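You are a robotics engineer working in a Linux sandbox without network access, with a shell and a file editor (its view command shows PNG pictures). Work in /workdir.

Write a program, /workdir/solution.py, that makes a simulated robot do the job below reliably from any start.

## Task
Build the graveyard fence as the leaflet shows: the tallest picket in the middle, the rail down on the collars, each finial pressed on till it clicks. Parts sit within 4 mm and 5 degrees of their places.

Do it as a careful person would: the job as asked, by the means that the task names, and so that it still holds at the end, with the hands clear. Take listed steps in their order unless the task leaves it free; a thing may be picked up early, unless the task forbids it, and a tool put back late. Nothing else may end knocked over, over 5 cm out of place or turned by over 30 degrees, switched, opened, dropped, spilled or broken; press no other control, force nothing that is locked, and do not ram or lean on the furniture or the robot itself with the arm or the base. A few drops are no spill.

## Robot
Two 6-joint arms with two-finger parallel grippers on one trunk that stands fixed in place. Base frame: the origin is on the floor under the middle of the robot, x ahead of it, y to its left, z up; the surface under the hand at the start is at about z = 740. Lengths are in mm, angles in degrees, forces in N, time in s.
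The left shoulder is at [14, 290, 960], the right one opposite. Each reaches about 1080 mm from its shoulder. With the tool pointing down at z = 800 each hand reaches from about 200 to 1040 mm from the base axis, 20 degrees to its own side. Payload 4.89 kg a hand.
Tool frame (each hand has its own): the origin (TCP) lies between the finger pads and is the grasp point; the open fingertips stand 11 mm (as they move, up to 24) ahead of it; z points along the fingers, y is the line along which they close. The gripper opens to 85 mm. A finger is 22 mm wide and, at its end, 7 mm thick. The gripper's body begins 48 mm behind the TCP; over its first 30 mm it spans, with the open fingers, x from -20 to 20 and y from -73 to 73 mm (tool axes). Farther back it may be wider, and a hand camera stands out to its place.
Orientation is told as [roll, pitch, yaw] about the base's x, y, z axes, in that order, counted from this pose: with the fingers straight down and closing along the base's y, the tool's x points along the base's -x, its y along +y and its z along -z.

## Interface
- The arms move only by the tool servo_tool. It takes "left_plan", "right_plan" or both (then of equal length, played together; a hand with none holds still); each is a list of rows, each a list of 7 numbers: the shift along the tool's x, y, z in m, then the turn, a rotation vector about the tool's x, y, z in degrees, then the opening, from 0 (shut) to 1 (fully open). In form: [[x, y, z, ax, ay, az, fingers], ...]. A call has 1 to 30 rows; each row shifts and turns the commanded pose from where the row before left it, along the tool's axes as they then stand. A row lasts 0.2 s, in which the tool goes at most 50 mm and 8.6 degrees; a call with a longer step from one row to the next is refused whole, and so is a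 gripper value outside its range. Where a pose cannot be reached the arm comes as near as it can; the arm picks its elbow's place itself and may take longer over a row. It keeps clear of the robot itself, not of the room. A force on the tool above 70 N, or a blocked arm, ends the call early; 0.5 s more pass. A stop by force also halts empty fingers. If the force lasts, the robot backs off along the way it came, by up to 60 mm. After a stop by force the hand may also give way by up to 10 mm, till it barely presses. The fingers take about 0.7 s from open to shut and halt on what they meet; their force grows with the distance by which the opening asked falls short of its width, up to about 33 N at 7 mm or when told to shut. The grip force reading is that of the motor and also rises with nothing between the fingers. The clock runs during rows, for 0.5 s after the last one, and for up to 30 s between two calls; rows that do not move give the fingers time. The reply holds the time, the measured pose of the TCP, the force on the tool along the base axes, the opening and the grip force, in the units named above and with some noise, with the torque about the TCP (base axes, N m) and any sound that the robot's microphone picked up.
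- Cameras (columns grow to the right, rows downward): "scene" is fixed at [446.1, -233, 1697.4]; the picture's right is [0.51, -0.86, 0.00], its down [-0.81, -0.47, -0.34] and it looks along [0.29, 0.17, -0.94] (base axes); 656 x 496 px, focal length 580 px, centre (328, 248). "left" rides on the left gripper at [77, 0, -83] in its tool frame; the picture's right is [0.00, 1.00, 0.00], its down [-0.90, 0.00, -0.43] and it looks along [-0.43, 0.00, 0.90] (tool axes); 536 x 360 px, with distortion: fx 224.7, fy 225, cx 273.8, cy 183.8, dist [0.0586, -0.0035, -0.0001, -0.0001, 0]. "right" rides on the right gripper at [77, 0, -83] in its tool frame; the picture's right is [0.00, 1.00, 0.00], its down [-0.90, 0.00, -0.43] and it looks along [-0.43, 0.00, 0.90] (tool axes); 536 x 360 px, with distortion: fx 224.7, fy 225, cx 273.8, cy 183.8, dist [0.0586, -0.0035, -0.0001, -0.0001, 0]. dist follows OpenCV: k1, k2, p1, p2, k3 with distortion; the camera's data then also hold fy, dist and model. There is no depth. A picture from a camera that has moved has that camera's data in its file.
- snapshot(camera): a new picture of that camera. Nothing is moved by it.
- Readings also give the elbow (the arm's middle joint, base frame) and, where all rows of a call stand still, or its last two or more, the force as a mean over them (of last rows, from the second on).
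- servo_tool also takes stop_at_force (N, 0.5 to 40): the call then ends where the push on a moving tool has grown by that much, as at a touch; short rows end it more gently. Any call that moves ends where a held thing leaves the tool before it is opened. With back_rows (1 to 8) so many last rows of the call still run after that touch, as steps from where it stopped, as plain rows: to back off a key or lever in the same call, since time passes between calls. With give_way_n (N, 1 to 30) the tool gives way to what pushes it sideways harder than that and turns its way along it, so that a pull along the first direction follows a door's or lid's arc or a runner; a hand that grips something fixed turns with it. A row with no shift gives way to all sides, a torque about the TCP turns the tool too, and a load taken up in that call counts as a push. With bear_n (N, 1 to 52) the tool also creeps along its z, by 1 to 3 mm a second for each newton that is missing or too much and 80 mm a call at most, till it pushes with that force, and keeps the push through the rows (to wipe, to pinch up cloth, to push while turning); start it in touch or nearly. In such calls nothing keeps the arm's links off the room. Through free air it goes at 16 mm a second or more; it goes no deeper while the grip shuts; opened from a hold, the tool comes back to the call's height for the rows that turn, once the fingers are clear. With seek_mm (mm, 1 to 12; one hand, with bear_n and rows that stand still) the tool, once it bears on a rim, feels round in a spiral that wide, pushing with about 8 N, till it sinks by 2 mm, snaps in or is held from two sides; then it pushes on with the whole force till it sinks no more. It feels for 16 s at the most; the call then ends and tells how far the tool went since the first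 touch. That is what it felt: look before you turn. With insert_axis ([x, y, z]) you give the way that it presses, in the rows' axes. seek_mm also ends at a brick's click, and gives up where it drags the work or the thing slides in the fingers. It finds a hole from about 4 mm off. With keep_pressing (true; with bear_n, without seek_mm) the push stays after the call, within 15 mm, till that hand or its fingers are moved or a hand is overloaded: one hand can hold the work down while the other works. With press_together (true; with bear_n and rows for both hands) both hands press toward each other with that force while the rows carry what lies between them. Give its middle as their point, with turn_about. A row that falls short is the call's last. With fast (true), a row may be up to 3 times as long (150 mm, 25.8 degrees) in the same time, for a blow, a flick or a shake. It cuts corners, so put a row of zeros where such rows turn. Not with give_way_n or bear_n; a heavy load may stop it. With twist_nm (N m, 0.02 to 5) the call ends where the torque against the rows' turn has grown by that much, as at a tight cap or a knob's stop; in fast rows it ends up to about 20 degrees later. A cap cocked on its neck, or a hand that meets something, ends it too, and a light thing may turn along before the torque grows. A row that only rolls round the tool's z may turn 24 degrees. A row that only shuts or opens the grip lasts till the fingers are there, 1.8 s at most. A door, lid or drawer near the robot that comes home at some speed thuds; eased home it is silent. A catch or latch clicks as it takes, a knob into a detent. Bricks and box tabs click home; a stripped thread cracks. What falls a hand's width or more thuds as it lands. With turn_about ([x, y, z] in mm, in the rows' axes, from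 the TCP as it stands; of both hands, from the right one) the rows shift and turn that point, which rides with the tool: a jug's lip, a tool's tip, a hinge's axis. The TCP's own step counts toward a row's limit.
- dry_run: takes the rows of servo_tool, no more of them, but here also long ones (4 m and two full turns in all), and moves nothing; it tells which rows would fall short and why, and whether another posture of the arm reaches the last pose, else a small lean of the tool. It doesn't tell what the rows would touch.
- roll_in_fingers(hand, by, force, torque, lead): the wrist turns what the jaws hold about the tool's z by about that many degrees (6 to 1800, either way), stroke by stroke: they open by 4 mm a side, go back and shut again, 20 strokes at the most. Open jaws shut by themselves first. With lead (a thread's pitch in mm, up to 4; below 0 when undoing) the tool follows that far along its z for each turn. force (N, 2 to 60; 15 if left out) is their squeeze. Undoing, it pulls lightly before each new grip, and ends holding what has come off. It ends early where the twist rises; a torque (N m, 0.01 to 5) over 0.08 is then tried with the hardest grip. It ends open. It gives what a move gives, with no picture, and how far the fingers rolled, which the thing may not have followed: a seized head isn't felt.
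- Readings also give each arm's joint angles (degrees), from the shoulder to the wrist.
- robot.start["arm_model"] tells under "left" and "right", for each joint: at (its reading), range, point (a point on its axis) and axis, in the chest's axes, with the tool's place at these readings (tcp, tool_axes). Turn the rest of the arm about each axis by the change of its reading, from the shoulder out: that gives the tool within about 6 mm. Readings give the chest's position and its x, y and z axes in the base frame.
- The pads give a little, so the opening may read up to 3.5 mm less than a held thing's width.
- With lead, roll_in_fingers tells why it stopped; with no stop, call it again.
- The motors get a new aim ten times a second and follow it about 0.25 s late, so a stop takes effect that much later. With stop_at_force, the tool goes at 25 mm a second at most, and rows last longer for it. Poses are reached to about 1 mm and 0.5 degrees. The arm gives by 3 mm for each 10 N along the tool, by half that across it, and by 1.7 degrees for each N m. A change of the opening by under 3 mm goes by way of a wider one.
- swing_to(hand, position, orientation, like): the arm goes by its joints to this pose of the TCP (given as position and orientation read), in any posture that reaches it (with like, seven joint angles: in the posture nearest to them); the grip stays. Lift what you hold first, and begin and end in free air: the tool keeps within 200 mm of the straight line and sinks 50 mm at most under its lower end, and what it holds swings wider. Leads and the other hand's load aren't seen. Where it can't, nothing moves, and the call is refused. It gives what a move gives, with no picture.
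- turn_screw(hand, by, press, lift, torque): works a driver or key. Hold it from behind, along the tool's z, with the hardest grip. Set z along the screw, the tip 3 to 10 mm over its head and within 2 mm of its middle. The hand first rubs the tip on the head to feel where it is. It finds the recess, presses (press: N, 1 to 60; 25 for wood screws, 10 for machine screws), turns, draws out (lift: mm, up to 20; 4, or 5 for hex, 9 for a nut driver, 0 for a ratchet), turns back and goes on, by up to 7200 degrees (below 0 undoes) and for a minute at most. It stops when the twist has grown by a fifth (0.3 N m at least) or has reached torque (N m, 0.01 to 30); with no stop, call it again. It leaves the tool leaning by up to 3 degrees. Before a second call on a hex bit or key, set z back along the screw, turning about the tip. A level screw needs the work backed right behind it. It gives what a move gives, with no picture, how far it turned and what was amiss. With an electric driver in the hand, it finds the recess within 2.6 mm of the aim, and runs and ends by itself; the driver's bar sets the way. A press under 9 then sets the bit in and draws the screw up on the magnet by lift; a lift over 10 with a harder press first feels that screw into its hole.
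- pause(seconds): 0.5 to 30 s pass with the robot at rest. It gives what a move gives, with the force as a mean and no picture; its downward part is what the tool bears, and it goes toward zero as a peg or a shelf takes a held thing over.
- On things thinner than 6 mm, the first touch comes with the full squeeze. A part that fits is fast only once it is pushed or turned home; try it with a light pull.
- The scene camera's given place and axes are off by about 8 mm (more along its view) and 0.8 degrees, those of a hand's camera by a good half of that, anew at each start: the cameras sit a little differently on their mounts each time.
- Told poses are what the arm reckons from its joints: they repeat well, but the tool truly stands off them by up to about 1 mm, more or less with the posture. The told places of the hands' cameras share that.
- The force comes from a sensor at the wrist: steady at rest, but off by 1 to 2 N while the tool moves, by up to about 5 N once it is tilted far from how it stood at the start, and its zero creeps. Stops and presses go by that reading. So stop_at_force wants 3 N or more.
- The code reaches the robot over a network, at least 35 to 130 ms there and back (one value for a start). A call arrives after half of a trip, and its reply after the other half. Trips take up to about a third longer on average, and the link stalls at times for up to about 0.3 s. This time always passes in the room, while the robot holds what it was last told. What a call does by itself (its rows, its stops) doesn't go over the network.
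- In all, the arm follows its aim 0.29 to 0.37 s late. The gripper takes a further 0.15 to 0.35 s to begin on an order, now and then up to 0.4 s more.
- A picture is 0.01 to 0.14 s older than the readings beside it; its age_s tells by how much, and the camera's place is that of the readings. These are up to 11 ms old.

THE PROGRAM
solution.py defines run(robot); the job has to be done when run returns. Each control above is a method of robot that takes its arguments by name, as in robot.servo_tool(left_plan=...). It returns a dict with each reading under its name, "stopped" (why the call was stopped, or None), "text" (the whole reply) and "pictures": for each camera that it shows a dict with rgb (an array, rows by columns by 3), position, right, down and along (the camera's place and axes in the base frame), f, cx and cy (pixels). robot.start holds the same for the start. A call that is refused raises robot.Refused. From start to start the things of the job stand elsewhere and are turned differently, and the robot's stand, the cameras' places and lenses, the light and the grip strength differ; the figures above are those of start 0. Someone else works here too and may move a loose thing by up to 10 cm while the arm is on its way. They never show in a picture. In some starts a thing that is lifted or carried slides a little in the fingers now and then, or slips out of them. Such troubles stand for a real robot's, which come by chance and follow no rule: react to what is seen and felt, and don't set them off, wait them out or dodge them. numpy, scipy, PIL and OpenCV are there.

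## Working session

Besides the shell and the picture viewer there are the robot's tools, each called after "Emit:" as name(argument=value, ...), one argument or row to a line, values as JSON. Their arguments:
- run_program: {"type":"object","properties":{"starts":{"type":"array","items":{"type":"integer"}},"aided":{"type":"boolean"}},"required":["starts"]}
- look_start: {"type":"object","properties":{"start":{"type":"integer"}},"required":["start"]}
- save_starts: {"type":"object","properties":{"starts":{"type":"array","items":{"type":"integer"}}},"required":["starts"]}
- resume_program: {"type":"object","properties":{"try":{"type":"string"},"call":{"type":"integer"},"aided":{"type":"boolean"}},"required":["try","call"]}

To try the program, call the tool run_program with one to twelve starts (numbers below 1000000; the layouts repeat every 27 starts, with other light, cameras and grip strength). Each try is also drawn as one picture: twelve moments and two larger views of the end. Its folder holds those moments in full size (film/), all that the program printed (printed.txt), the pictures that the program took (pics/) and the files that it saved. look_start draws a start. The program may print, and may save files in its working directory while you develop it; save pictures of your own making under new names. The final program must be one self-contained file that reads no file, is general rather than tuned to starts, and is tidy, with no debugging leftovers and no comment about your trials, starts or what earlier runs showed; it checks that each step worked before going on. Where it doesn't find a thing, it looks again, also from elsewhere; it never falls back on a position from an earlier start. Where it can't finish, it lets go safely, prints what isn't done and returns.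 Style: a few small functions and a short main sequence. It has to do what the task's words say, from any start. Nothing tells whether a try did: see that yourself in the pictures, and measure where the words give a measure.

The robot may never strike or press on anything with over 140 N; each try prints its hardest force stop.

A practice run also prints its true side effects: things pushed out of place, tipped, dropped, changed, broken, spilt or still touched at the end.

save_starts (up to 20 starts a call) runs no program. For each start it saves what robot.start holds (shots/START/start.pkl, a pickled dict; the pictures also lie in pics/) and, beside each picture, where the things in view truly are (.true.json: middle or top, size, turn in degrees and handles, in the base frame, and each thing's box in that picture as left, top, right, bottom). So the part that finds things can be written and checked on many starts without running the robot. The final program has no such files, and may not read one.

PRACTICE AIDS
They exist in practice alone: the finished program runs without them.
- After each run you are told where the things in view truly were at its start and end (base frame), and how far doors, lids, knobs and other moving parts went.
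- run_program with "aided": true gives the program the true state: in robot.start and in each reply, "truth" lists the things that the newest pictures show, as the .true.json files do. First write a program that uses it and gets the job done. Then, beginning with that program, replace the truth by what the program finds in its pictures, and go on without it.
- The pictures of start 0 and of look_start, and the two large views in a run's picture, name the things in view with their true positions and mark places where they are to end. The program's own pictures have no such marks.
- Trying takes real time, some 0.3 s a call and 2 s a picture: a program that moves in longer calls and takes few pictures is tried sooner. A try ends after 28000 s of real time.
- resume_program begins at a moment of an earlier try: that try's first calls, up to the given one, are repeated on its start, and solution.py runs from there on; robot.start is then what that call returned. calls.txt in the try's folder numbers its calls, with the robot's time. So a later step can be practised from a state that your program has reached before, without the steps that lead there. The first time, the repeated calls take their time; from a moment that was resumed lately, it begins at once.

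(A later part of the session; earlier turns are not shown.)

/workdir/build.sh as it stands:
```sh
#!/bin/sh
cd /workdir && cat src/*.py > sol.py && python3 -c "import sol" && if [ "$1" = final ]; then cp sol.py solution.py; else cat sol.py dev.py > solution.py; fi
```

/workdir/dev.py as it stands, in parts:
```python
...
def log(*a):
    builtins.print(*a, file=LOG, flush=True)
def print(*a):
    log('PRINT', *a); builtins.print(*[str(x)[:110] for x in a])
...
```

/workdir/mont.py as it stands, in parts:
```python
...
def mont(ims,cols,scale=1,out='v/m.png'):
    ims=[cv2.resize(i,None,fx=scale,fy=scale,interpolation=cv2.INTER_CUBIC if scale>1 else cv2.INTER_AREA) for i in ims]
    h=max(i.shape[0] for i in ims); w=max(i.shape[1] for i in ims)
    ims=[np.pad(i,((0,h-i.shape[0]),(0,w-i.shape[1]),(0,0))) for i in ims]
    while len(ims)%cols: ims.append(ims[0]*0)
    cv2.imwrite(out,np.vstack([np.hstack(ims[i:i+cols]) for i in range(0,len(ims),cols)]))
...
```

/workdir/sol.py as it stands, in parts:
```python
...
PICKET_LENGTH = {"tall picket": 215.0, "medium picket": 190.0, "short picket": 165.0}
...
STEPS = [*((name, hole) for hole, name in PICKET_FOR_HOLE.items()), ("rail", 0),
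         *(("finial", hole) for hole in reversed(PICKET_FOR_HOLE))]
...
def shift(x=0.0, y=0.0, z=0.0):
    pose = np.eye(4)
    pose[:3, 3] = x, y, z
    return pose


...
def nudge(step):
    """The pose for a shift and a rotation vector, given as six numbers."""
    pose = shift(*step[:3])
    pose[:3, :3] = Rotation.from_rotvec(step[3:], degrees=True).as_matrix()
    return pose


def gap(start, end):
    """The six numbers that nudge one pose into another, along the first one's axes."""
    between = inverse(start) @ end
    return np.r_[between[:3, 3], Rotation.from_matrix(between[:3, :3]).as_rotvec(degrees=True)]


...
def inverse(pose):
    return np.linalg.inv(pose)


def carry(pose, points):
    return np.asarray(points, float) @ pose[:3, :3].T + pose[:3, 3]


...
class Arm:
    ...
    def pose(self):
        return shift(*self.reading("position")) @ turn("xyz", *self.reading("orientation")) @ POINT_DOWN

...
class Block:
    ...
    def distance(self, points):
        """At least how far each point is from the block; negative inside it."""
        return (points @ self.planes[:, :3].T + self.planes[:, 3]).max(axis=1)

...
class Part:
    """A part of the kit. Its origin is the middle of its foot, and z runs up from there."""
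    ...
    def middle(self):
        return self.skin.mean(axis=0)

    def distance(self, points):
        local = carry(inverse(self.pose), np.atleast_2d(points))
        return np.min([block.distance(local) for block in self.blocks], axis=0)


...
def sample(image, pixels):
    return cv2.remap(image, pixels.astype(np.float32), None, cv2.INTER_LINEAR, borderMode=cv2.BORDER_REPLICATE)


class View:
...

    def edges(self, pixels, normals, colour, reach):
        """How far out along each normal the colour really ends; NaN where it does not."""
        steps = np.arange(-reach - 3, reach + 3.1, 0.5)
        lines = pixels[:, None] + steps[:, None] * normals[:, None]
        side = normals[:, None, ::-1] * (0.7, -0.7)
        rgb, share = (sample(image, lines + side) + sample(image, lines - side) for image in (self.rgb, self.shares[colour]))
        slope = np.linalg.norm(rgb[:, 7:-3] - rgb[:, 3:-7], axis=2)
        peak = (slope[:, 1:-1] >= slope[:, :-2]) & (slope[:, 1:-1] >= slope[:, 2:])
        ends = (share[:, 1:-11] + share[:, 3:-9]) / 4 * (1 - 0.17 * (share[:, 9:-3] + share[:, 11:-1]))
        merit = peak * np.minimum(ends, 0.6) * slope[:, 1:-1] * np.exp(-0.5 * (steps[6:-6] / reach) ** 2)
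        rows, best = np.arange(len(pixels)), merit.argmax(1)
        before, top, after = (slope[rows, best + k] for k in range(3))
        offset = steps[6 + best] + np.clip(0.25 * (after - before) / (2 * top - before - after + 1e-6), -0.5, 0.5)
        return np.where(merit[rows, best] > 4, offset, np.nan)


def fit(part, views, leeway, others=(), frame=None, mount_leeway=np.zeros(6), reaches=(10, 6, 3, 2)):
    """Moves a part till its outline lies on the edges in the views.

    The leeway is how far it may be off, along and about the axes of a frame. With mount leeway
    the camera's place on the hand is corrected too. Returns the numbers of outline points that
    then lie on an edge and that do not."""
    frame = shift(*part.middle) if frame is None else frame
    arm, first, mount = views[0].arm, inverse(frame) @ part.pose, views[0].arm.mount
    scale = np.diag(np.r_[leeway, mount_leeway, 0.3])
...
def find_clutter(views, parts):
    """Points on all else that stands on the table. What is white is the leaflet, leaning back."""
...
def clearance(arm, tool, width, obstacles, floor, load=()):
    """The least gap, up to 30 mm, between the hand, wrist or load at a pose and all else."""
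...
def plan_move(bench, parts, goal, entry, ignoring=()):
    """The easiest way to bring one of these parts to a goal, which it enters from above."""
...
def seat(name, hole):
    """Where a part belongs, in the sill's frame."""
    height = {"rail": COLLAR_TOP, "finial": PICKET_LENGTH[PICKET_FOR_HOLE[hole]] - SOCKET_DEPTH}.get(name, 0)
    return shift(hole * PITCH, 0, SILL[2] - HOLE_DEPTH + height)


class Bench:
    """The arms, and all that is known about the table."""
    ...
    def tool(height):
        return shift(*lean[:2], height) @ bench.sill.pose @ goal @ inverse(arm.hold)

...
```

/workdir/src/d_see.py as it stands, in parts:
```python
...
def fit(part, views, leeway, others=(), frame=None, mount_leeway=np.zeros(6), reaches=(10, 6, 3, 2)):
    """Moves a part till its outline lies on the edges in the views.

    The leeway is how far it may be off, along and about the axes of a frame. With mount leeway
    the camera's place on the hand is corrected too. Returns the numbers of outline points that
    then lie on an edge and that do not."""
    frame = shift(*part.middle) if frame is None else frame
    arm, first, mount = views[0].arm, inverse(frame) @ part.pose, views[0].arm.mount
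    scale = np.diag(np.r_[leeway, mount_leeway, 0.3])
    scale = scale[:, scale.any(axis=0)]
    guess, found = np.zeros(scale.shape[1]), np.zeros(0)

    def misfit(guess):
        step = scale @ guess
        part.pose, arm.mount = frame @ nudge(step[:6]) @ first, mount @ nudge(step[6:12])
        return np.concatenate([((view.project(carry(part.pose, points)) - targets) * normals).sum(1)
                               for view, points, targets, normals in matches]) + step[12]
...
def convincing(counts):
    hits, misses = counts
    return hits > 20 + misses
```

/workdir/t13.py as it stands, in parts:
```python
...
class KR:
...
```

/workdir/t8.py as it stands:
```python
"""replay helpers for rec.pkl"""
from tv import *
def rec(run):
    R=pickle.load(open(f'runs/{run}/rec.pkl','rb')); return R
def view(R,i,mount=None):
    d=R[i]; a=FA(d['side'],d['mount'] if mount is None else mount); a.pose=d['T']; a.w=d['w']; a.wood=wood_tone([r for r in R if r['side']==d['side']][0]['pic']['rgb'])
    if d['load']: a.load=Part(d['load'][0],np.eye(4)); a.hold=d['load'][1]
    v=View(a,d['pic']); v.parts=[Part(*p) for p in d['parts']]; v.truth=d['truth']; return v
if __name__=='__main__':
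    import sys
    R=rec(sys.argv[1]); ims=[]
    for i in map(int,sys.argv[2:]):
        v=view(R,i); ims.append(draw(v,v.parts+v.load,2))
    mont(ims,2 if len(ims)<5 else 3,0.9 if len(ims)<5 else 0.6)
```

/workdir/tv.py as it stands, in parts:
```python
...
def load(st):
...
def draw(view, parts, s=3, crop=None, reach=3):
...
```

View /workdir/v/m.png

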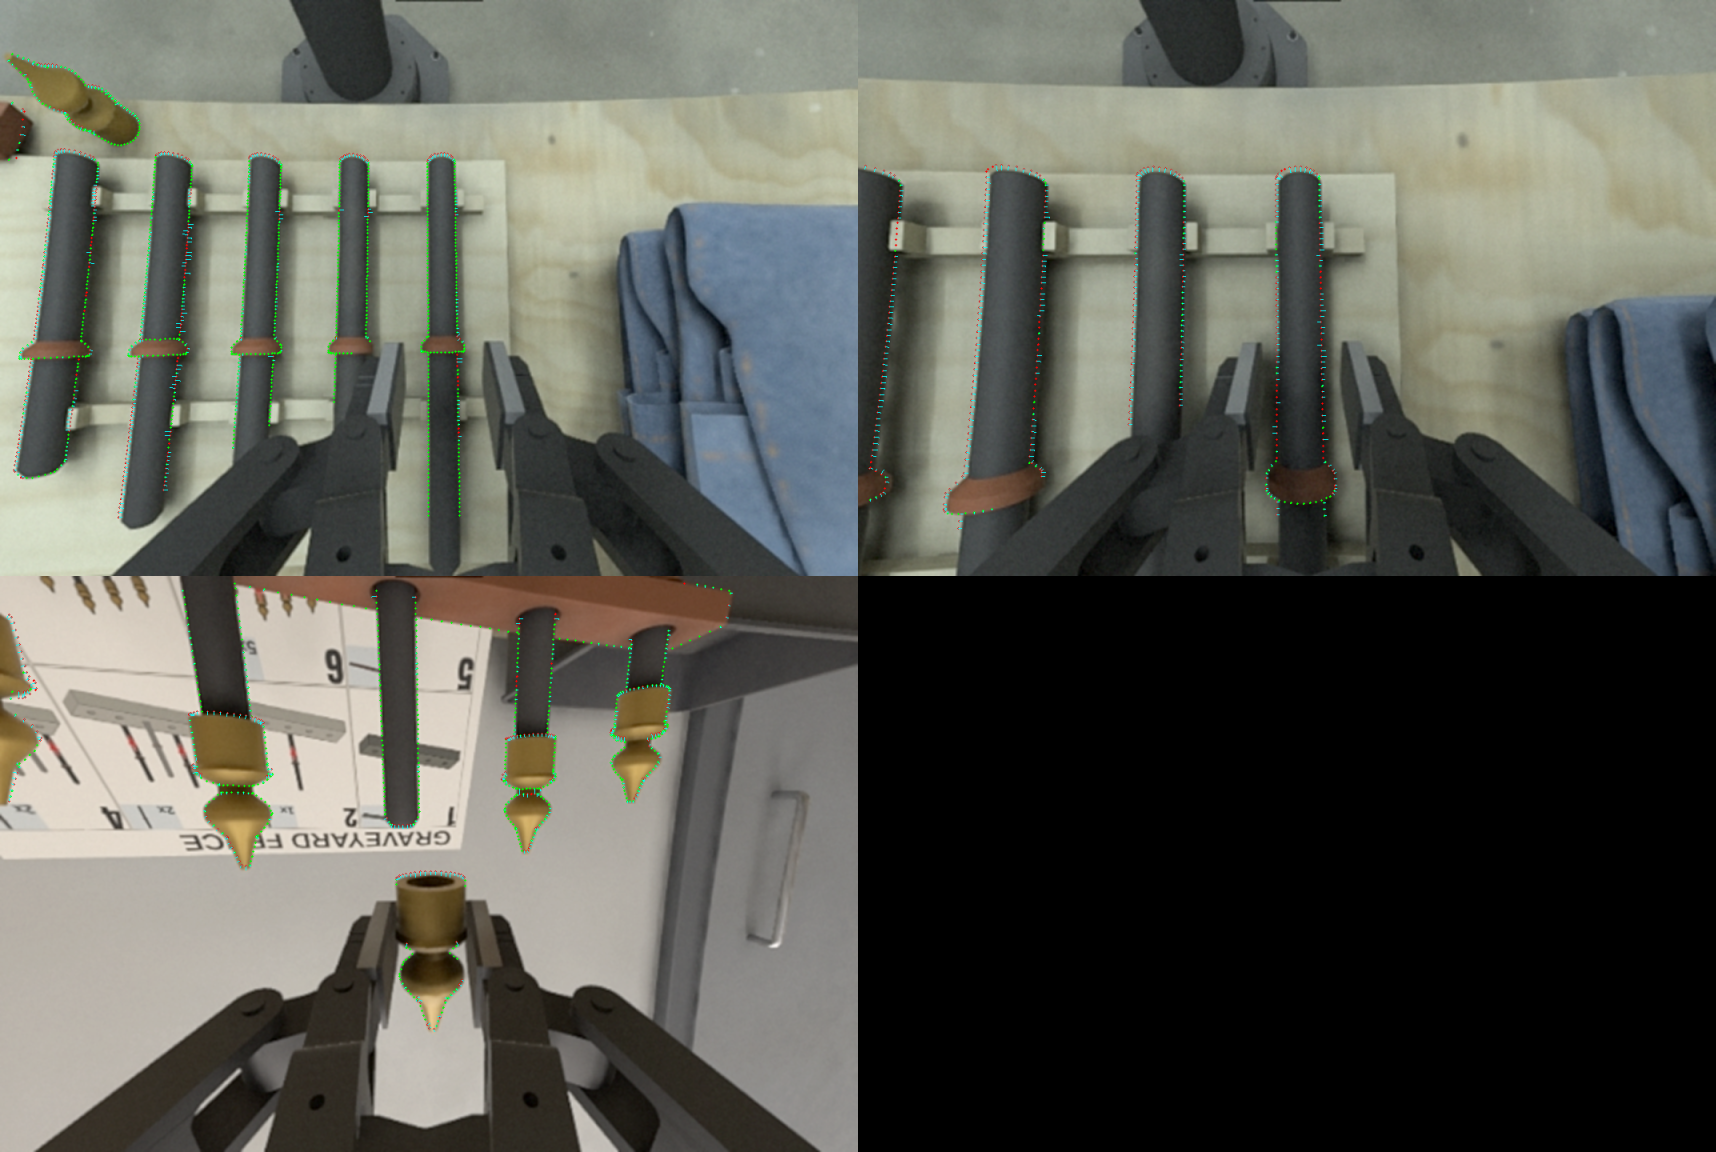

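```bash
cd /workdir && cp sol.py sol_old.py && python3 - <<'EOF'
p='src/d_see.py'; s=open(p).read()
old=s[s.index("    def edges(self"):s.index("def fit(")]
s=s.replace(old,'''    def edges(self, pixels, normals, colour, reach):
        """How far out along each normal the colour really ends; NaN where it does not.

        Sharp steps count, while the slow ramps of shadows hardly do."""
        def at(profile, out):
            return np.roll(profile, round(-2 * out), axis=1)[:, 6:-6]

        steps = np.arange(-reach - 3.5, reach + 3.6, 0.5)
        lines = pixels[:, None] + steps[:, None] * normals[:, None]
        side = normals[:, None, ::-1] * (0.7, -0.7)
        rgb, share = ((sample(image, lines + side) + sample(image, lines - side)) / 2
                      for image in (self.rgb, self.shares[colour]))
        slope = np.linalg.norm(at(rgb, 1) - at(rgb, -1) - RAMP * (at(rgb, 3) - at(rgb, -3)), axis=2)
        ends = (at(share, -2.5) + at(share, -1.5)) / 2 * (1 - 0.34 * (at(share, 1.5) + at(share, 2.5)))
        merit = np.minimum(ends, 0.6) * slope * np.exp(-0.5 * (steps[6:-6] / reach) ** 2)
        merit = merit[:, 1:-1] * (slope[:, 1:-1] >= np.maximum(slope[:, :-2], slope[:, 2:]))
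        rows, best = np.arange(len(pixels)), merit.argmax(1)
        before, top, after = (slope[rows, best + k] for k in range(3))
        offset = steps[7 + best] + np.clip(0.25 * (after - before) / (2 * top - before - after + 1e-6), -0.5, 0.5)
        return np.where(merit[rows, best] > MERIT, offset, np.nan)

RAMP, MERIT = 0.25, 1.4

''')
open(p,'w').write(s)
EOF
./build.sh; cat > t15.py <<'EOF'
"""replay confirm fits and in-hand fits; stats of counts and errors"""
from t8 import *
import re, sys, collections
def err(p,truth):
    ts=[t for t in truth if p.name in t['name']]
    c=carry(p.pose,(0,0,{'sill':20,'rail':7,'finial':28}.get(p.name) or PICKET_LENGTH[p.name]/2))
    return min((c-t['centre'] for t in ts),key=np.linalg.norm) if ts else np.full(3,np.nan)
def cases(runs):
    for run in runs:
        R=rec(run); L=open(f'runs/{run}/log.txt').read()
        for m in list(re.finditer(r'fit (\w+ picket|finial|rail) \[(\d+), (\d+)\]',L))[:12]:
            n,i,j=m[1],int(m[2]),int(m[3]); a,b=view(R,i),view(R,j)
            if b.load: continue
            p=min((p for p in a.parts if p.name==n),key=lambda p:p.distance(b.tool[:3,3]))
            yield run,i,a,b,p,view(R,j+1) if j+1<len(R) and R[j+1]['load'] else None
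C=list(cases(sys.argv[1:]))
for sol.RAMP,sol.MERIT in ((0,2),(0.25,1.4),(0.25,0.9),(0.33,0.9)):
    acc=collections.defaultdict(list)
    for run,i,a,b,p0,h in C:
        p=Part(p0.name,p0.pose); o=[q for q in a.parts if q is not p0]; t=0 if p.upright else 2
        for k,vs in (('stand',[a]),('close',[b]),('both',[a,b])):
            c=fit(p,vs,(4,4,1,t,t,3),o); acc[p.kind,k].append([c[0]/(sum(c)+1e-9),*err(p,b.truth)])
        if h:
            q=Part(p.name,h.load[0].pose); keep=h.load; h.load=[q]
            c=fit(q,[h],(2,.5,2,.5,2,.5),h.parts,h.tool@shift(z=15),reaches=(20,12,6,3,2,2)); h.load=keep
            acc[p.kind,'held'].append([c[0]/(sum(c)+1e-9),*err(q,h.truth)])
    print('--',sol.RAMP,sol.MERIT)
    for k,v in sorted(acc.items()):
        v=np.array(v); print(' ',*k,len(v),'share min %.2f med %.2f'%(v[:,0].min(),np.median(v[:,0])),'mean',np.nanmean(v[:,1:],0),'sd',np.nanstd(v[:,1:],0))
EOF
python3 t15.py 010_start32 010_start45 010_start42 010_start27 009_start1 | grep -v rail
```

```text
-- 0 2
  finial both 24 share min 0.85 med 0.92 mean [ 0.26 -0.06 -0.88] sd [0.36 0.36 0.57]
  finial close 24 share min 0.73 med 0.89 mean [ 0.74 -0.1  -1.06] sd [0.73 0.39 0.67]
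  finial held 24 share min 0.84 med 0.89 mean [ 0.55 -0.08 -0.9 ] sd [0.65 0.44 0.76]
  finial stand 24 share min 0.89 med 0.94 mean [ 0.13 -0.03 -0.91] sd [0.51 0.32 0.78]
  picket both 23 share min 0.88 med 0.96 mean [-0.21 -0.09 -0.42] sd [0.53 0.48 0.5 ]
  picket close 23 share min 0.60 med 0.92 mean [-0.06  0.1  -0.67] sd [0.51 0.73 0.59]
  picket held 23 share min 0.91 med 0.98 mean [ 0.46 -0.22 -0.32] sd [0.98 0.49 0.69]
  picket stand 23 share min 0.94 med 1.00 mean [-0.31 -0.12 -0.72] sd [0.54 0.48 0.7 ]
-- 0.25 1.4
  finial both 24 share min 0.86 med 0.91 mean [ 0.25 -0.08 -0.82] sd [0.37 0.36 0.58]
  finial close 24 share min 0.76 med 0.89 mean [ 0.8  -0.11 -1.03] sd [0.74 0.4  0.66]
  finial held 24 share min 0.73 med 0.90 mean [ 0.6  -0.08 -0.89] sd [0.63 0.45 0.73]
  finial stand 24 share min 0.90 med 0.94 mean [ 0.18 -0.04 -0.91] sd [0.51 0.33 0.78]
  picket both 23 share min 0.91 med 0.97 mean [-0.21 -0.1  -0.39] sd [0.52 0.48 0.5 ]
  picket close 23 share min 0.77 med 0.94 mean [-0.04 -0.02 -0.69] sd [0.51 0.54 0.59]
  picket held 23 share min 0.91 med 0.99 mean [ 0.79 -0.24 -0.55] sd [1.31 0.52 0.94]
  picket stand 23 share min 0.95 med 1.00 mean [-0.32 -0.14 -0.69] sd [0.54 0.48 0.71]
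-- 0.25 0.9
  finial both 24 share min 0.86 med 0.91 mean [ 0.25 -0.08 -0.83] sd [0.37 0.36 0.58]
  finial close 24 share min 0.79 med 0.89 mean [ 0.8  -0.11 -1.04] sd [0.73 0.39 0.65]
  finial held 24 share min 0.72 med 0.90 mean [ 0.61 -0.08 -0.9 ] sd [0.64 0.45 0.73]
  finial stand 24 share min 0.90 med 0.94 mean [ 0.18 -0.04 -0.91] sd [0.51 0.33 0.78]
  picket both 23 share min 0.93 med 0.98 mean [-0.21 -0.1  -0.4 ] sd [0.53 0.48 0.49]
  picket close 23 share min 0.77 med 0.95 mean [-0.04 -0.   -0.69] sd [0.51 0.59 0.58]
  picket held 23 share min 0.92 med 0.99 mean [ 0.79 -0.24 -0.55] sd [1.31 0.52 0.94]
  picket stand 23 share min 0.95 med 1.00 mean [-0.32 -0.14 -0.69] sd [0.54 0.48 0.71]
-- 0.33 0.9
  finial both 24 share min 0.86 med 0.92 mean [ 0.26 -0.08 -0.81] sd [0.37 0.37 0.58]
  finial close 24 share min 0.81 med 0.90 mean [ 0.8  -0.09 -1.03] sd [0.71 0.4  0.62]
  finial held 24 share min 0.73 med 0.90 mean [ 0.65 -0.07 -0.89] sd [0.62 0.45 0.72]
  finial stand 24 share min 0.90 med 0.94 mean [ 0.18 -0.04 -0.92] sd [0.52 0.33 0.77]
  picket both 23 share min 0.90 med 0.98 mean [-0.21 -0.11 -0.35] sd [0.52 0.48 0.51]
  picket close 23 share min 0.74 med 0.95 mean [-0.06  0.02 -0.62] sd [0.51 0.49 0.66]
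  picket held 23 share min 0.92 med 0.99 mean [ 0.9  -0.29 -0.62] sd [1.36 0.57 0.93]
  picket stand 23 share min 0.92 med 1.00 mean [-0.33 -0.14 -0.7 ] sd [0.54 0.48 0.7 ]
```

```bash
cd /workdir && sed -i 's/np.r_\[leeway, mount_leeway, 0.3\]/np.r_[leeway, mount_leeway, BIAS]/; s/^RAMP, MERIT = .*/RAMP, MERIT, BIAS = 0.25, 1.0, 0.3/' src/d_see.py && ./build.sh && cat > t16.py <<'EOF'
from t8 import *
import re, sys, collections
C=[]
for run in sys.argv[1:]:
    R=rec(run); L=open(f'runs/{run}/log.txt').read()
    for m in list(re.finditer(r"INSTALL \('(\w+ picket|finial)'.*?look (\d+) .*?look (\d+) ",L,re.S))[:10]:
        if R[int(m[3])]['load']: C.append((view(R,int(m[2])),view(R,int(m[3]))))
for sol.RAMP,sol.BIAS in ((0,.3),(.25,.3),(.25,1),(.25,3)):
  for slide in (None,(4,0,0,0,0,0),(0,0,4,0,0,0),(0,0,0,0,8,0),(0,0,0,0,-8,0)):
    acc=collections.defaultdict(list)
    for a,b in C:
        hold0=inverse(a.tool)@a.load[0].pose; keep=a.load,b.load
        hold=hold0 if slide is None else shift(z=15)@nudge(np.array(slide,float))@shift(z=-15)@hold0
        for h in (a,b):
            q=Part(keep[0][0].name,h.tool@hold); h.load=[q]
            c=fit(q,[h],(2,.5,2,.5,2,.5),h.parts,h.tool@shift(z=15),reaches=(20,12,6,3,2,2)); hold=inverse(h.tool)@q.pose
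        a.load,b.load=keep
        g=gap(hold0,hold); acc[q.kind].append([g[0],g[2],g[4],convincing(c)])
    print(sol.RAMP,sol.BIAS,slide,' | '.join('%s %s sd %s max %.1f'%(k,np.mean(v,0),np.std(v,0)[:3],abs(np.array(v)[:,0]).max()) for k,v in acc.items()))
EOF
python3 t16.py 010_start32 010_start45 010_start42 010_start27 009_start1
```

```text
0 0.3 None picket [-0.56 -0.1   0.47  1.  ] sd [1.29 1.3  0.64] max 5.0 | finial [ 0.22  0.31 -1.48  1.  ] sd [0.37 0.38 0.42] max 1.0
0 0.3 (4, 0, 0, 0, 0, 0) picket [-0.09 -0.29 -0.16  1.  ] sd [1.25 1.29 0.63] max 5.3 | finial [-0.02  0.51 -1.99  1.  ] sd [0.37 0.38 0.36] max 0.7
0 0.3 (0, 0, 4, 0, 0, 0) picket [-0.71 -0.04  0.69  1.  ] sd [1.31 1.3  0.67] max 4.9 | finial [ 0.51  0.09 -1.01  1.  ] sd [0.36 0.39 0.47] max 1.3
0 0.3 (0, 0, 0, 0, 8, 0) picket [-2.37  0.63  2.75  1.  ] sd [1.63 1.43 1.05] max 4.2 | finial [-1.15 -0.18  6.86  1.  ] sd [0.81 0.47 1.3 ] max 2.5
0 0.3 (0, 0, 0, 0, -8, 0) picket [ 1.29 -0.82 -2.21  1.  ] sd [1.37 1.26 1.25] max 6.0 | finial [-0.24  0.97 -3.76  1.  ] sd [0.36 0.37 0.36] max 0.9
0.25 0.3 None picket [-0.16 -0.3   0.42  1.  ] sd [1.8  1.4  0.65] max 5.0 | finial [ 0.09  0.29 -0.97  1.  ] sd [0.39 0.36 0.9 ] max 1.1
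0.25 0.3 (4, 0, 0, 0, 0, 0) picket [ 0.14 -0.41 -0.2   1.  ] sd [1.59 1.33 0.66] max 5.2 | finial [-0.11  0.52 -1.74  1.  ] sd [0.39 0.38 0.74] max 0.9
0.25 0.3 (0, 0, 4, 0, 0, 0) picket [-0.33 -0.23  0.66  1.  ] sd [1.81 1.4  0.67] max 4.9 | finial [ 0.33  0.05 -0.28  1.  ] sd [0.44 0.37 1.01] max 1.4
0.25 0.3 (0, 0, 0, 0, 8, 0) picket [-2.01  0.45  2.75  1.  ] sd [2.02 1.52 1.05] max 4.2 | finial [-1.37 -0.22  7.06  1.  ] sd [0.61 0.41 0.93] max 2.6
0.25 0.3 (0, 0, 0, 0, -8, 0) picket [ 1.71 -1.04 -2.31  1.  ] sd [1.8  1.37 1.23] max 6.1 | finial [-0.28  0.99 -3.77  1.  ] sd [0.37 0.37 0.36] max 1.0
0.25 1 None picket [-0.14 -0.3   0.43  1.  ] sd [1.87 1.39 0.65] max 5.1 | finial [ 0.17  0.23 -0.88  1.  ] sd [0.58 0.34 0.93] max 1.5
0.25 1 (4, 0, 0, 0, 0, 0) picket [ 0.32 -0.49 -0.21  1.  ] sd [1.83 1.39 0.65] max 5.4 | finial [-0.48  0.71 -1.72  1.  ] sd [0.42 0.33 0.87] max 1.6
0.25 1 (0, 0, 4, 0, 0, 0) picket [-0.31 -0.23  0.66  1.  ] sd [1.89 1.4  0.67] max 5.0 | finial [ 1.15 -0.45  0.04  1.  ] sd [0.81 0.39 0.95] max 2.6
0.25 1 (0, 0, 0, 0, 8, 0) picket [-2.15  0.5   2.89  1.  ] sd [2.34 1.59 1.22] max 4.5 | finial [-1.84  0.08  6.62  1.  ] sd [0.81 0.4  0.89] max 3.2
0.25 1 (0, 0, 0, 0, -8, 0) picket [ 1.77 -1.04 -2.33  1.  ] sd [1.88 1.36 1.27] max 6.3 | finial [-0.64  1.2  -3.88  1.  ] sd [0.35 0.3  0.32] max 1.5
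0.25 3 None picket [-0.15 -0.3   0.44  1.  ] sd [1.89 1.4  0.65] max 5.2 | finial [ 0.09  0.25 -0.75  1.  ] sd [0.76 0.37 1.02] max 1.8
0.25 3 (4, 0, 0, 0, 0, 0) picket [ 0.34 -0.49 -0.22  1.  ] sd [1.84 1.38 0.66] max 5.4 | finial [-0.59  0.78 -1.79  1.  ] sd [0.51 0.32 0.84] max 1.9
0.25 3 (0, 0, 4, 0, 0, 0) picket [-0.3  -0.23  0.66  1.  ] sd [1.9  1.4  0.67] max 5.1 | finial [ 1.49 -0.63  0.06  1.  ] sd [0.85 0.38 0.79] max 2.7
0.25 3 (0, 0, 0, 0, 8, 0) picket [-2.18  0.51  2.91  1.  ] sd [2.37 1.6  1.25] max 4.6 | finial [-1.95  0.14  6.53  1.  ] sd [0.88 0.43 0.88] max 3.4
0.25 3 (0, 0, 0, 0, -8, 0) picket [ 1.79 -1.05 -2.34  1.  ] sd [1.89 1.35 1.27] max 6.4 | finial [-0.71  1.23 -3.89  1.  ] sd [0.38 0.28 0.31] max 1.6
```

```bash
cd /workdir && for r in 010_start32 010_start45 010_start42 010_start27 009_start1; do echo == $r; awk '/^TAKE/{t=$2" "$4" L"$(NF-9)} /^INSTALL/{n=0;printf "\n%s %s: ",$2,t} /fit .* picket \[[0-9]+\] /{if(n<2&&t!=""){sub(/.*moved/,"");gsub(/ +/," ");printf "%s |",$0};n++}' runs/$r/log.txt | grep -E "tall|medium|short" | cut -c1-170; done
```

```text
== 010_start32
('tall tall left Llean:  [ 3.8 0.3 -2.5 0.3 -0. -0. ] err [ 4.3 0.4 -2.4] tilt 0.3/1 | [-0.1 0. 0.1 0. 0.4 -0. ] err [ 4.3 -0.3 -2.4] tilt 0.3/1 |
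('medium medium left Llean:  [ 0.1 0.1 0.3 0.1 -0.2 -0. ] err [-0.4 0.4 -0.5] tilt 0.1/0 | [ 0.2 0. -0.1 -0. -0.2 0. ] err [-0.2 0.4 -1. ] tilt 0.2/0 |
('medium medium right Llean:  [-0.4 0.1 0.2 0. 0.3 -0. ] err [ 0.1 -0.6 -0.2] tilt 0.2/0 | [ 0. 0. 0. -0. 0.1 -0. ] err [-0. -0.2 -0.3] tilt 0.3/0 |
('short short left Llean:  [-0.4 -0.1 0.5 -0. -0.1 -0. ] err [-0.9 -0.1 -0.4] tilt 0.4/0 | [-0. 0. -0. 0. -0. -0.] err [-0.5 0.2 -0.4] tilt 0.2/1 |
('short short right Llean:  [-0.6 0.1 0.1 0. 0.3 0. ] err [ 0.6 -0.2 0.2] tilt 0.2/0 | [-0.2 -0. 0.1 -0. 0.2 -0. ] err [ 0.7 -0. 0.8] tilt 0.3/0 |
== 010_start45
('tall tall left Llean:  [-0.6 0.1 0.4 -0.1 -0. 0. ] err [ 0.3 -0. 0.4] tilt 0.3/0 | [ 0.1 0. -0. 0. -0.3 -0. ] err [-0.4 -0.1 0.5] tilt 0.4/0 |
('medium medium left Llean:  [-1.4 0.4 0.5 0.3 0.6 -0. ] err [ 0.1 -0.1 0.4] tilt 0.6/1 | [-0.1 0. 0. 0. 0.1 -0. ] err [ 0.6 -0.1 0.3] tilt 0.1/0 |
('medium medium left Llean:  [ 5.4 0.5 -1.9 0.3 -0.6 0. ] err [ 4.2 -1.2 -2.5] tilt 0.7/1 | [-5.8 -0. 2.6 0. 1.1 -0. ] err [ 0.9 -0.7 0.5] tilt 0.9/1 |
('short short left Llean:  [-1. 0.4 -0.2 0.2 0.6 -0. ] err [ 0.6 -0.2 -0.3] tilt 0.2/1 | [-0.2 0. 0.1 -0. 0.3 -0. ] err [ 0.9 0.3 -0.4] tilt 0.1/0 |
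('short short left Llean:  [ 0. -0. 0.6 -0.2 0.2 0. ] err [ 0.7 0.4 -0.3] tilt 0.3/0 | [-0.2 0. 0.1 0. 0. -0. ] err [-0.1 0.2 0.2] tilt 0.2/0 |
== 010_start42
('tall tall left Llean:  [ 0.1 -0.1 -0.1 0.2 0.2 -0. ] err [-1. -1.3 -0.6] tilt 0.2/1 | [-0.2 0.1 0.1 0.1 0.3 -0. ] err [-0.4 -0.8 -1.2] tilt 0.5/1 |
('medium medium right Llean:  [-0.3 0.1 0.5 0. -0.2 0. ] err [0.1 0.2 0.2] tilt 0.4/1 | [ 0.2 -0. -0.1 -0. -0.2 -0. ] err [ 0.1 0.3 -0.4] tilt 0.4/1 |
('medium medium left Llean:  [-1.1 -0.4 0.6 -0.1 0.9 -0. ] err [ 0.3 -0.6 -1.2] tilt 0.5/1 | [-0.3 0. 0.1 0. 0.4 0. ] err [-0. -1. -0.3] tilt 0.5/1 |
('short short right Llean:  [-0.5 0.4 -0.1 0.3 0.5 0. ] err [0.3 0.2 0.2] tilt 0.3/0 | [-0.1 0. 0.1 0. 0.2 -0. ] err [ 0.6 -0.3 0.4] tilt 0.5/0 |
('short short left Llean:  [-1.2 -0.3 0.2 -0. 0.5 -0. ] err [ 0.5 -1.3 -0.2] tilt 0.2/1 | [-0.3 0.1 0. 0.1 0.2 -0. ] err [-0. -1.2 -1. ] tilt 0.4/1 |
== 010_start27
('tall tall left Llean:  [-0.5 -0.1 -0.1 -0. 0.2 -0. ] err [ 0.1 -0.5 -1. ] tilt 0.1/1 | [-0.4 0. 0.2 0. 0.3 -0. ] err [-0.2 0. -1. ] tilt 0.1/1 |
('medium medium left Llean:  [-0.6 0.1 0.2 0.2 0.2 -0. ] err [ 0.8 -0.4 -1. ] tilt 0.4/1 | [-0.2 -0. 0. 0. 0.1 0. ] err [ 1.2 0.1 -0.6] tilt 0.4/0 |
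('medium medium left Llean:  [-2.1 0.1 -2.8 0.2 2.2 -0. ] err [ 0.4 -0.1 -1.2] tilt 2.4/3 | [-0.5 0. 0.2 0. 0.5 -0. ] err [ 0.5 -0.3 -0.3] tilt 0.3/1 |
('short short right Llean:  [-0.7 -0. 0.1 -0. 0.2 0. ] err [ 0.2 -0.4 -0.6] tilt 0.0/0 | [ 0.1 0. -0.1 0. -0.1 0. ] err [ 0.2 -0.6 -0.9] tilt 0.1/0 |
('short short left Llean:  [ 5. -0.1 -5.8 -0. 0. -0. ] err [ 4.7 -1. -4. ] tilt 0.3/1 | [ 0. 0. 0. 0. 0.3 -0. ] err [ 4.7 -0.9 -3.5] tilt 0.1/1 |
== 009_start1
('tall tall left Llean:  [-0.6 -0.1 0.2 -0. 0.4 0. ] err [ 1. -0.1 -0.3] tilt 0.6/1 | [-0. 0. 0. 0. 0.1 0. ] err [ 0.8 0. -0.4] tilt 0.4/1 |
('medium medium right Llean:  [-0.5 0.2 -0.3 0.1 0.4 -0. ] err [0.4 0.3 0.3] tilt 0.6/1 | [-0.5 0. 0.2 0. 0.2 -0. ] err [0.5 0.1 0.5] tilt 0.2/0 |
('medium medium left Llean:  [-0.2 0.2 -0.4 0.2 -0.2 -0. ] err [ 1.1 -0. 0.1] tilt 0.6/0 | [ 0. -0. -0. 0. -0.1 0. ] err [ 1. -0.2 0.1] tilt 0.3/0 |
('short short right Llean:  [-1. 0.2 0.3 0.1 0.6 0. ] err [-0.2 0.1 0. ] tilt 0.6/0 | [-0.1 0. -0. 0. 0.3 0. ] err [ 0.5 -0.3 0.1] tilt 0.2/0 |
('short short left Llean:  [ 0.3 -0.4 -0.3 -0.2 -0.8 -0. ] err [ 0.8 0.5 -0.7] tilt 0.9/0 | [ 0.2 -0. -0.1 0. -0.5 0. ] err [-0.2 -0.2 -0.5] tilt 0.9/1 |
```

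```bash
cd /workdir && cat > t17.py <<'EOF'
from t8 import *
import re
ims=[]
for run,k in (('010_start32',0),('010_start45',2),('010_start27',4)):
    R=rec(run); L=open(f'runs/{run}/log.txt').read()
    m=list(re.finditer(r"INSTALL \('(\w+ picket|finial)'.*?look (\d+) .*?look (\d+) ",L,re.S))[k]
    for reaches in ((4,2,2),(20,12,6,3,2,2)):
        h=view(R,int(m[2])); q=h.load[0]; p0=q.pose
        c=fit(q,[h],(2,.5,2,.5,2,.5),h.parts,h.tool@shift(z=15),reaches=reaches); print(run,c,gap(p0,q.pose))
        ims.append(draw(h,[q],4,crop=(220,80,330,340)))
mont(ims,6,0.75)
EOF
python3 t17.py
```

```text
010_start32 (np.int64(84), np.int64(0)) [-1.49  0.29  0.14  0.27  0.95 -0.  ]
010_start32 (np.int64(86), np.int64(6)) [ 3.79  0.26 -2.48  0.27  0.01 -0.01]
010_start45 (np.int64(78), np.int64(2)) [-0.41  0.48  0.6   0.33  0.36 -0.  ]
010_start45 (np.int64(79), np.int64(8)) [ 5.34  0.53 -1.87  0.33 -0.55  0.01]
010_start27 (np.int64(87), np.int64(6)) [-1.48 -0.1  -2.45 -0.    1.12 -0.  ]
010_start27 (np.int64(96), np.int64(0)) [ 4.91 -0.1  -5.74 -0.01  0.03 -0.  ]
```

View /workdir/v/m.png

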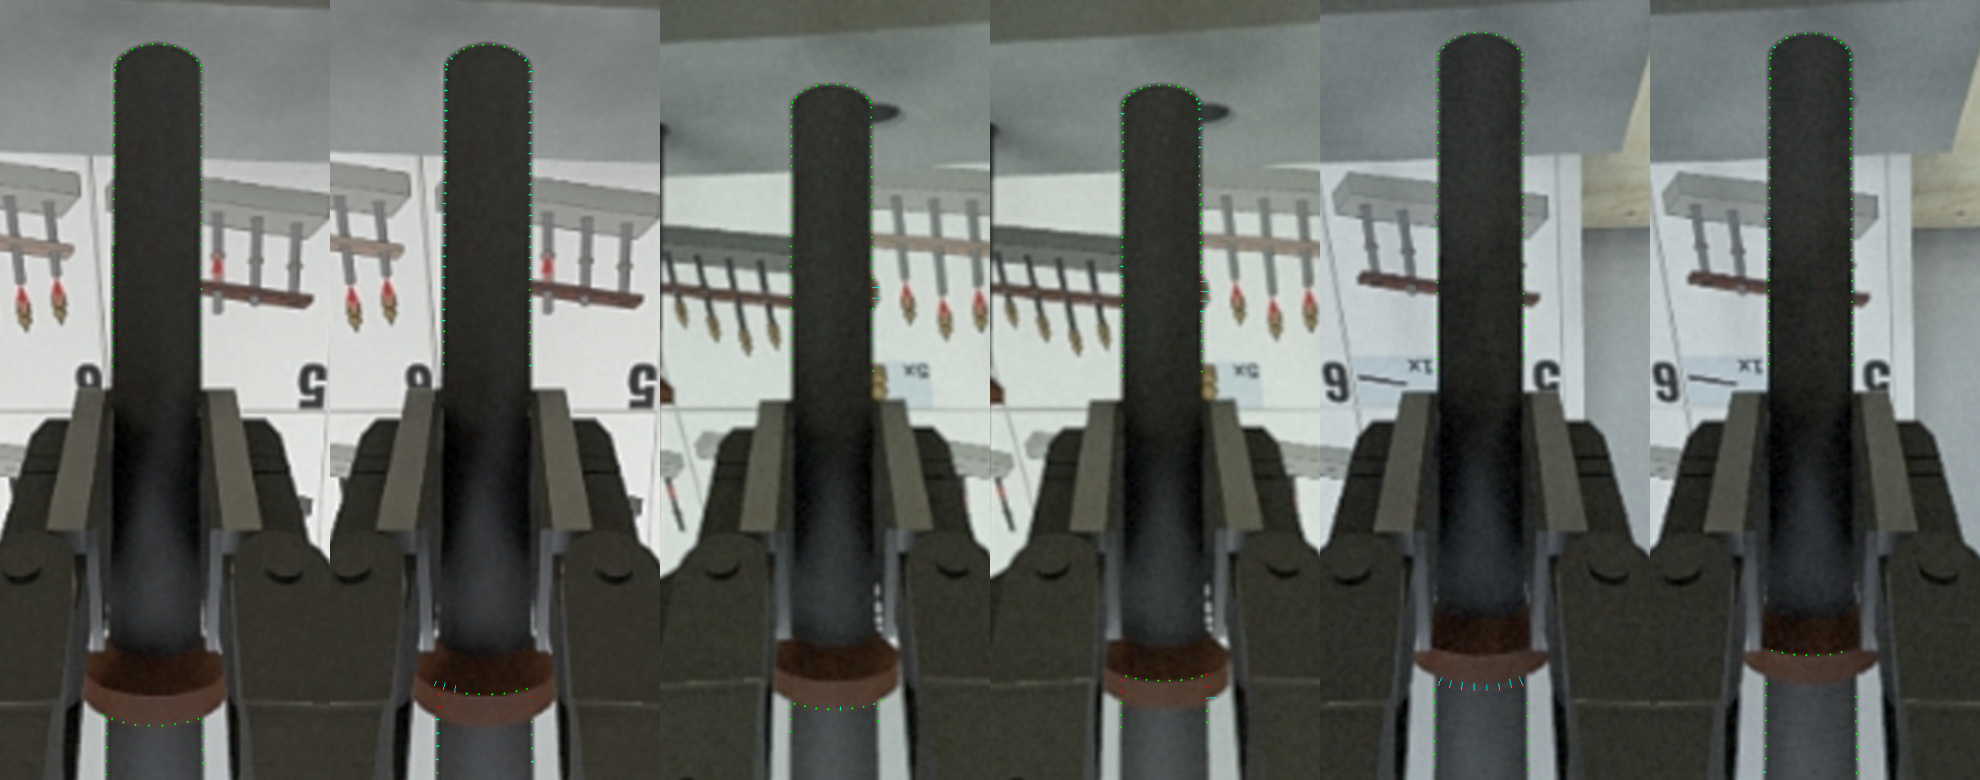

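```bash
cd /workdir && python3 - <<'EOF'
p='src/d_see.py'; s=open(p).read()
s=s.replace('''        ends = (at(share, -2.5) + at(share, -1.5)) / 2 * (1 - 0.34 * (at(share, 1.5) + at(share, 2.5)))
''','''        inside, outside = ((at(share, 1.5 * way) + at(share, 2.5 * way)) / 2 for way in (-1, 1))
        ends = inside * (1 - (0.97 if colour in ("red", "brass") else 0.7) * outside)
''')
open(p,'w').write(s)
EOF
./build.sh; python3 t17.py; sed -i 's/^for sol.RAMP,sol.BIAS in .*/for sol.RAMP,sol.BIAS in ((.25,.3),):/' t16.py; sed -i 's/^for sol.RAMP,sol.MERIT in .*/for sol.RAMP,sol.MERIT in ((.25,1.0),):/' t15.py; A="010_start32 010_start45 010_start42 010_start27 009_start1"; python3 t16.py $A & python3 t15.py $A; wait
```

```text
010_start32 (np.int64(84), np.int64(0)) [-1.49  0.29  0.14  0.27  0.95 -0.  ]
010_start32 (np.int64(85), np.int64(0)) [-1.49  0.28  0.13  0.27  0.94 -0.  ]
010_start45 (np.int64(78), np.int64(2)) [-0.41  0.48  0.6   0.33  0.36 -0.  ]
010_start45 (np.int64(78), np.int64(2)) [-0.4   0.48  0.6   0.33  0.36 -0.  ]
010_start27 (np.int64(87), np.int64(6)) [-1.48 -0.1  -2.45 -0.    1.12 -0.  ]
010_start27 (np.int64(94), np.int64(0)) [-0.38 -0.11 -3.01 -0.01  1.06 -0.01]
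-- 0.25 1.0
  finial both 24 share min 0.87 med 0.92 mean [ 0.25 -0.07 -0.83] sd [0.37 0.36 0.58]
  finial close 24 share min 0.78 med 0.89 mean [ 0.81 -0.1  -1.04] sd [0.73 0.4  0.65]
  finial held 24 share min 0.72 med 0.90 mean [ 0.61 -0.08 -0.9 ] sd [0.62 0.44 0.73]
  finial stand 24 share min 0.89 med 0.94 mean [ 0.18 -0.04 -0.92] sd [0.51 0.32 0.78]
  picket both 23 share min 0.92 med 0.97 mean [-0.21 -0.1  -0.39] sd [0.52 0.48 0.5 ]
  picket close 23 share min 0.80 med 0.96 mean [-0.04 -0.01 -0.69] sd [0.51 0.58 0.59]
  picket held 23 share min 0.96 med 0.99 mean [ 0.28 -0.17 -0.22] sd [0.59 0.46 0.51]
  picket stand 23 share min 0.94 med 1.00 mean [-0.32 -0.14 -0.69] sd [0.54 0.48 0.71]
  rail both 4 share min 0.98 med 0.99 mean [ 0.15 -0.45 -0.36] sd [0.19 0.69 1.38]
  rail close 4 share min 0.89 med 1.00 mean [ 0.18 -0.3   0.26] sd [0.25 0.54 1.54]
  rail held 4 share min 0.93 med 0.95 mean [ 0.3  -0.25 -0.36] sd [0.24 0.57 1.55]
  rail stand 4 share min 0.99 med 1.00 mean [0.13 0.03 0.66] sd [0.25 0.3  1.88]
0.25 0.3 None picket [-0.8   0.01  0.5   1.  ] sd [0.61 0.85 0.66] max 2.5 | finial [ 0.05  0.29 -0.86  1.  ] sd [0.41 0.36 1.04] max 1.1
0.25 0.3 (4, 0, 0, 0, 0, 0) picket [-0.37 -0.16 -0.09  1.  ] sd [0.6  0.84 0.68] max 2.1 | finial [-0.12  0.52 -1.67  1.  ] sd [0.4  0.38 0.8 ] max 1.1
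0.25 0.3 (0, 0, 4, 0, 0, 0) picket [-0.96  0.08  0.72  1.  ] sd [0.62 0.85 0.67] max 2.6 | finial [ 0.32  0.05 -0.26  1.  ] sd [0.45 0.38 0.99] max 1.4
0.25 0.3 (0, 0, 0, 0, 8, 0) picket [-2.58  0.73  2.73  1.  ] sd [0.98 1.02 1.02] max 4.3 | finial [-1.46 -0.21  7.23  1.  ] sd [0.64 0.42 0.79] max 2.6
0.25 0.3 (0, 0, 0, 0, -8, 0) picket [ 1.04 -0.71 -2.13  1.  ] sd [0.97 0.82 1.3 ] max 2.7 | finial [-0.28  0.99 -3.77  1.  ] sd [0.37 0.37 0.35] max 1.0
```

```bash
cd /workdir && cat > t14.py <<'EOF'
from t13 import *
import t13
R=rec('010_start27'); S=[view(R,i,[r for r in R if r['side']==R[i]['side']][-1]['mount']) for i in range(7)]
v=view(R,32); K=KR(0); b=Bench(K); b.sill=v.parts[0]
P=v.parts; print([(p.name[0],p.middle.round()) for p in P])
b.built={s:Part(s[0],b.sill.pose@seat(*s)) for s in STEPS[:3]}; b.loose=[p for p in P[1:] if p.middle[2]<800]
b.clutter=find_clutter(S,view(R,15).parts)
goal=b.sill.pose@seat(*STEPS[3]); parts=[p for p in b.loose if p.name=='short picket']; fin=[p for p in b.loose if p.name=='finial']
pl=plan_move(b,parts,goal,31.5); fr=plan_move(b,parts,goal,31.5,fin)
for x in pl,fr: print(x.cost,x.arm and (x.arm.side,x.part.middle,x.grasp[:3,3],x.goal[:3,0]))
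tools=[pose@fr.grasp@shift(z=-k) for pose in (fr.start,fr.goal) for k in (0,35,80)]
for f in fin: print(f.middle,[round(clearance(fr.arm,t,29,KDTree(f.skin),0),1) for t in tools])
EOF
python3 t14.py
```

```text
[('s', array([ 928., -132.,  767.])), ('t', array([ 928., -132.,  855.])), ('m', array([ 931., -198.,  844.])), ('m', array([925., -66., 844.])), ('s', array([699., -37., 764.])), ('s', array([692., 113., 763.])), ('f', array([670., -84., 771.])), ('f', array([ 666., -140.,  771.])), ('r', array([ 794., -237.,  761.])), ('f', array([ 717., -189.,  771.])), ('f', array([ 734., -262.,  771.]))]
4.207759634151387 ('right', array([698.72, -36.6 , 763.65]), array([-13.7,   0. ,  88.1]), array([ 1.  , -0.07,  0.  ]))
2.133229568316471 ('right', array([698.72, -36.6 , 763.65]), array([-13.7,   0. ,  88.1]), array([ 0.96, -0.27,  0.  ]))
[670.16 -83.65 770.8 ] [np.float64(7.5), np.float64(16.8), 30, 30, 30, 30]
[ 666.43 -140.05  770.8 ] [30, 30, 30, np.float64(16.0), np.float64(25.2), 30]
[ 716.62 -188.99  770.83] [30, 30, 30, np.float64(7.5), np.float64(28.1), np.float64(20.5)]
[ 734.43 -262.22  770.95] [30, 30, 30, np.float64(13.4), np.float64(27.3), np.float64(27.3)]
```

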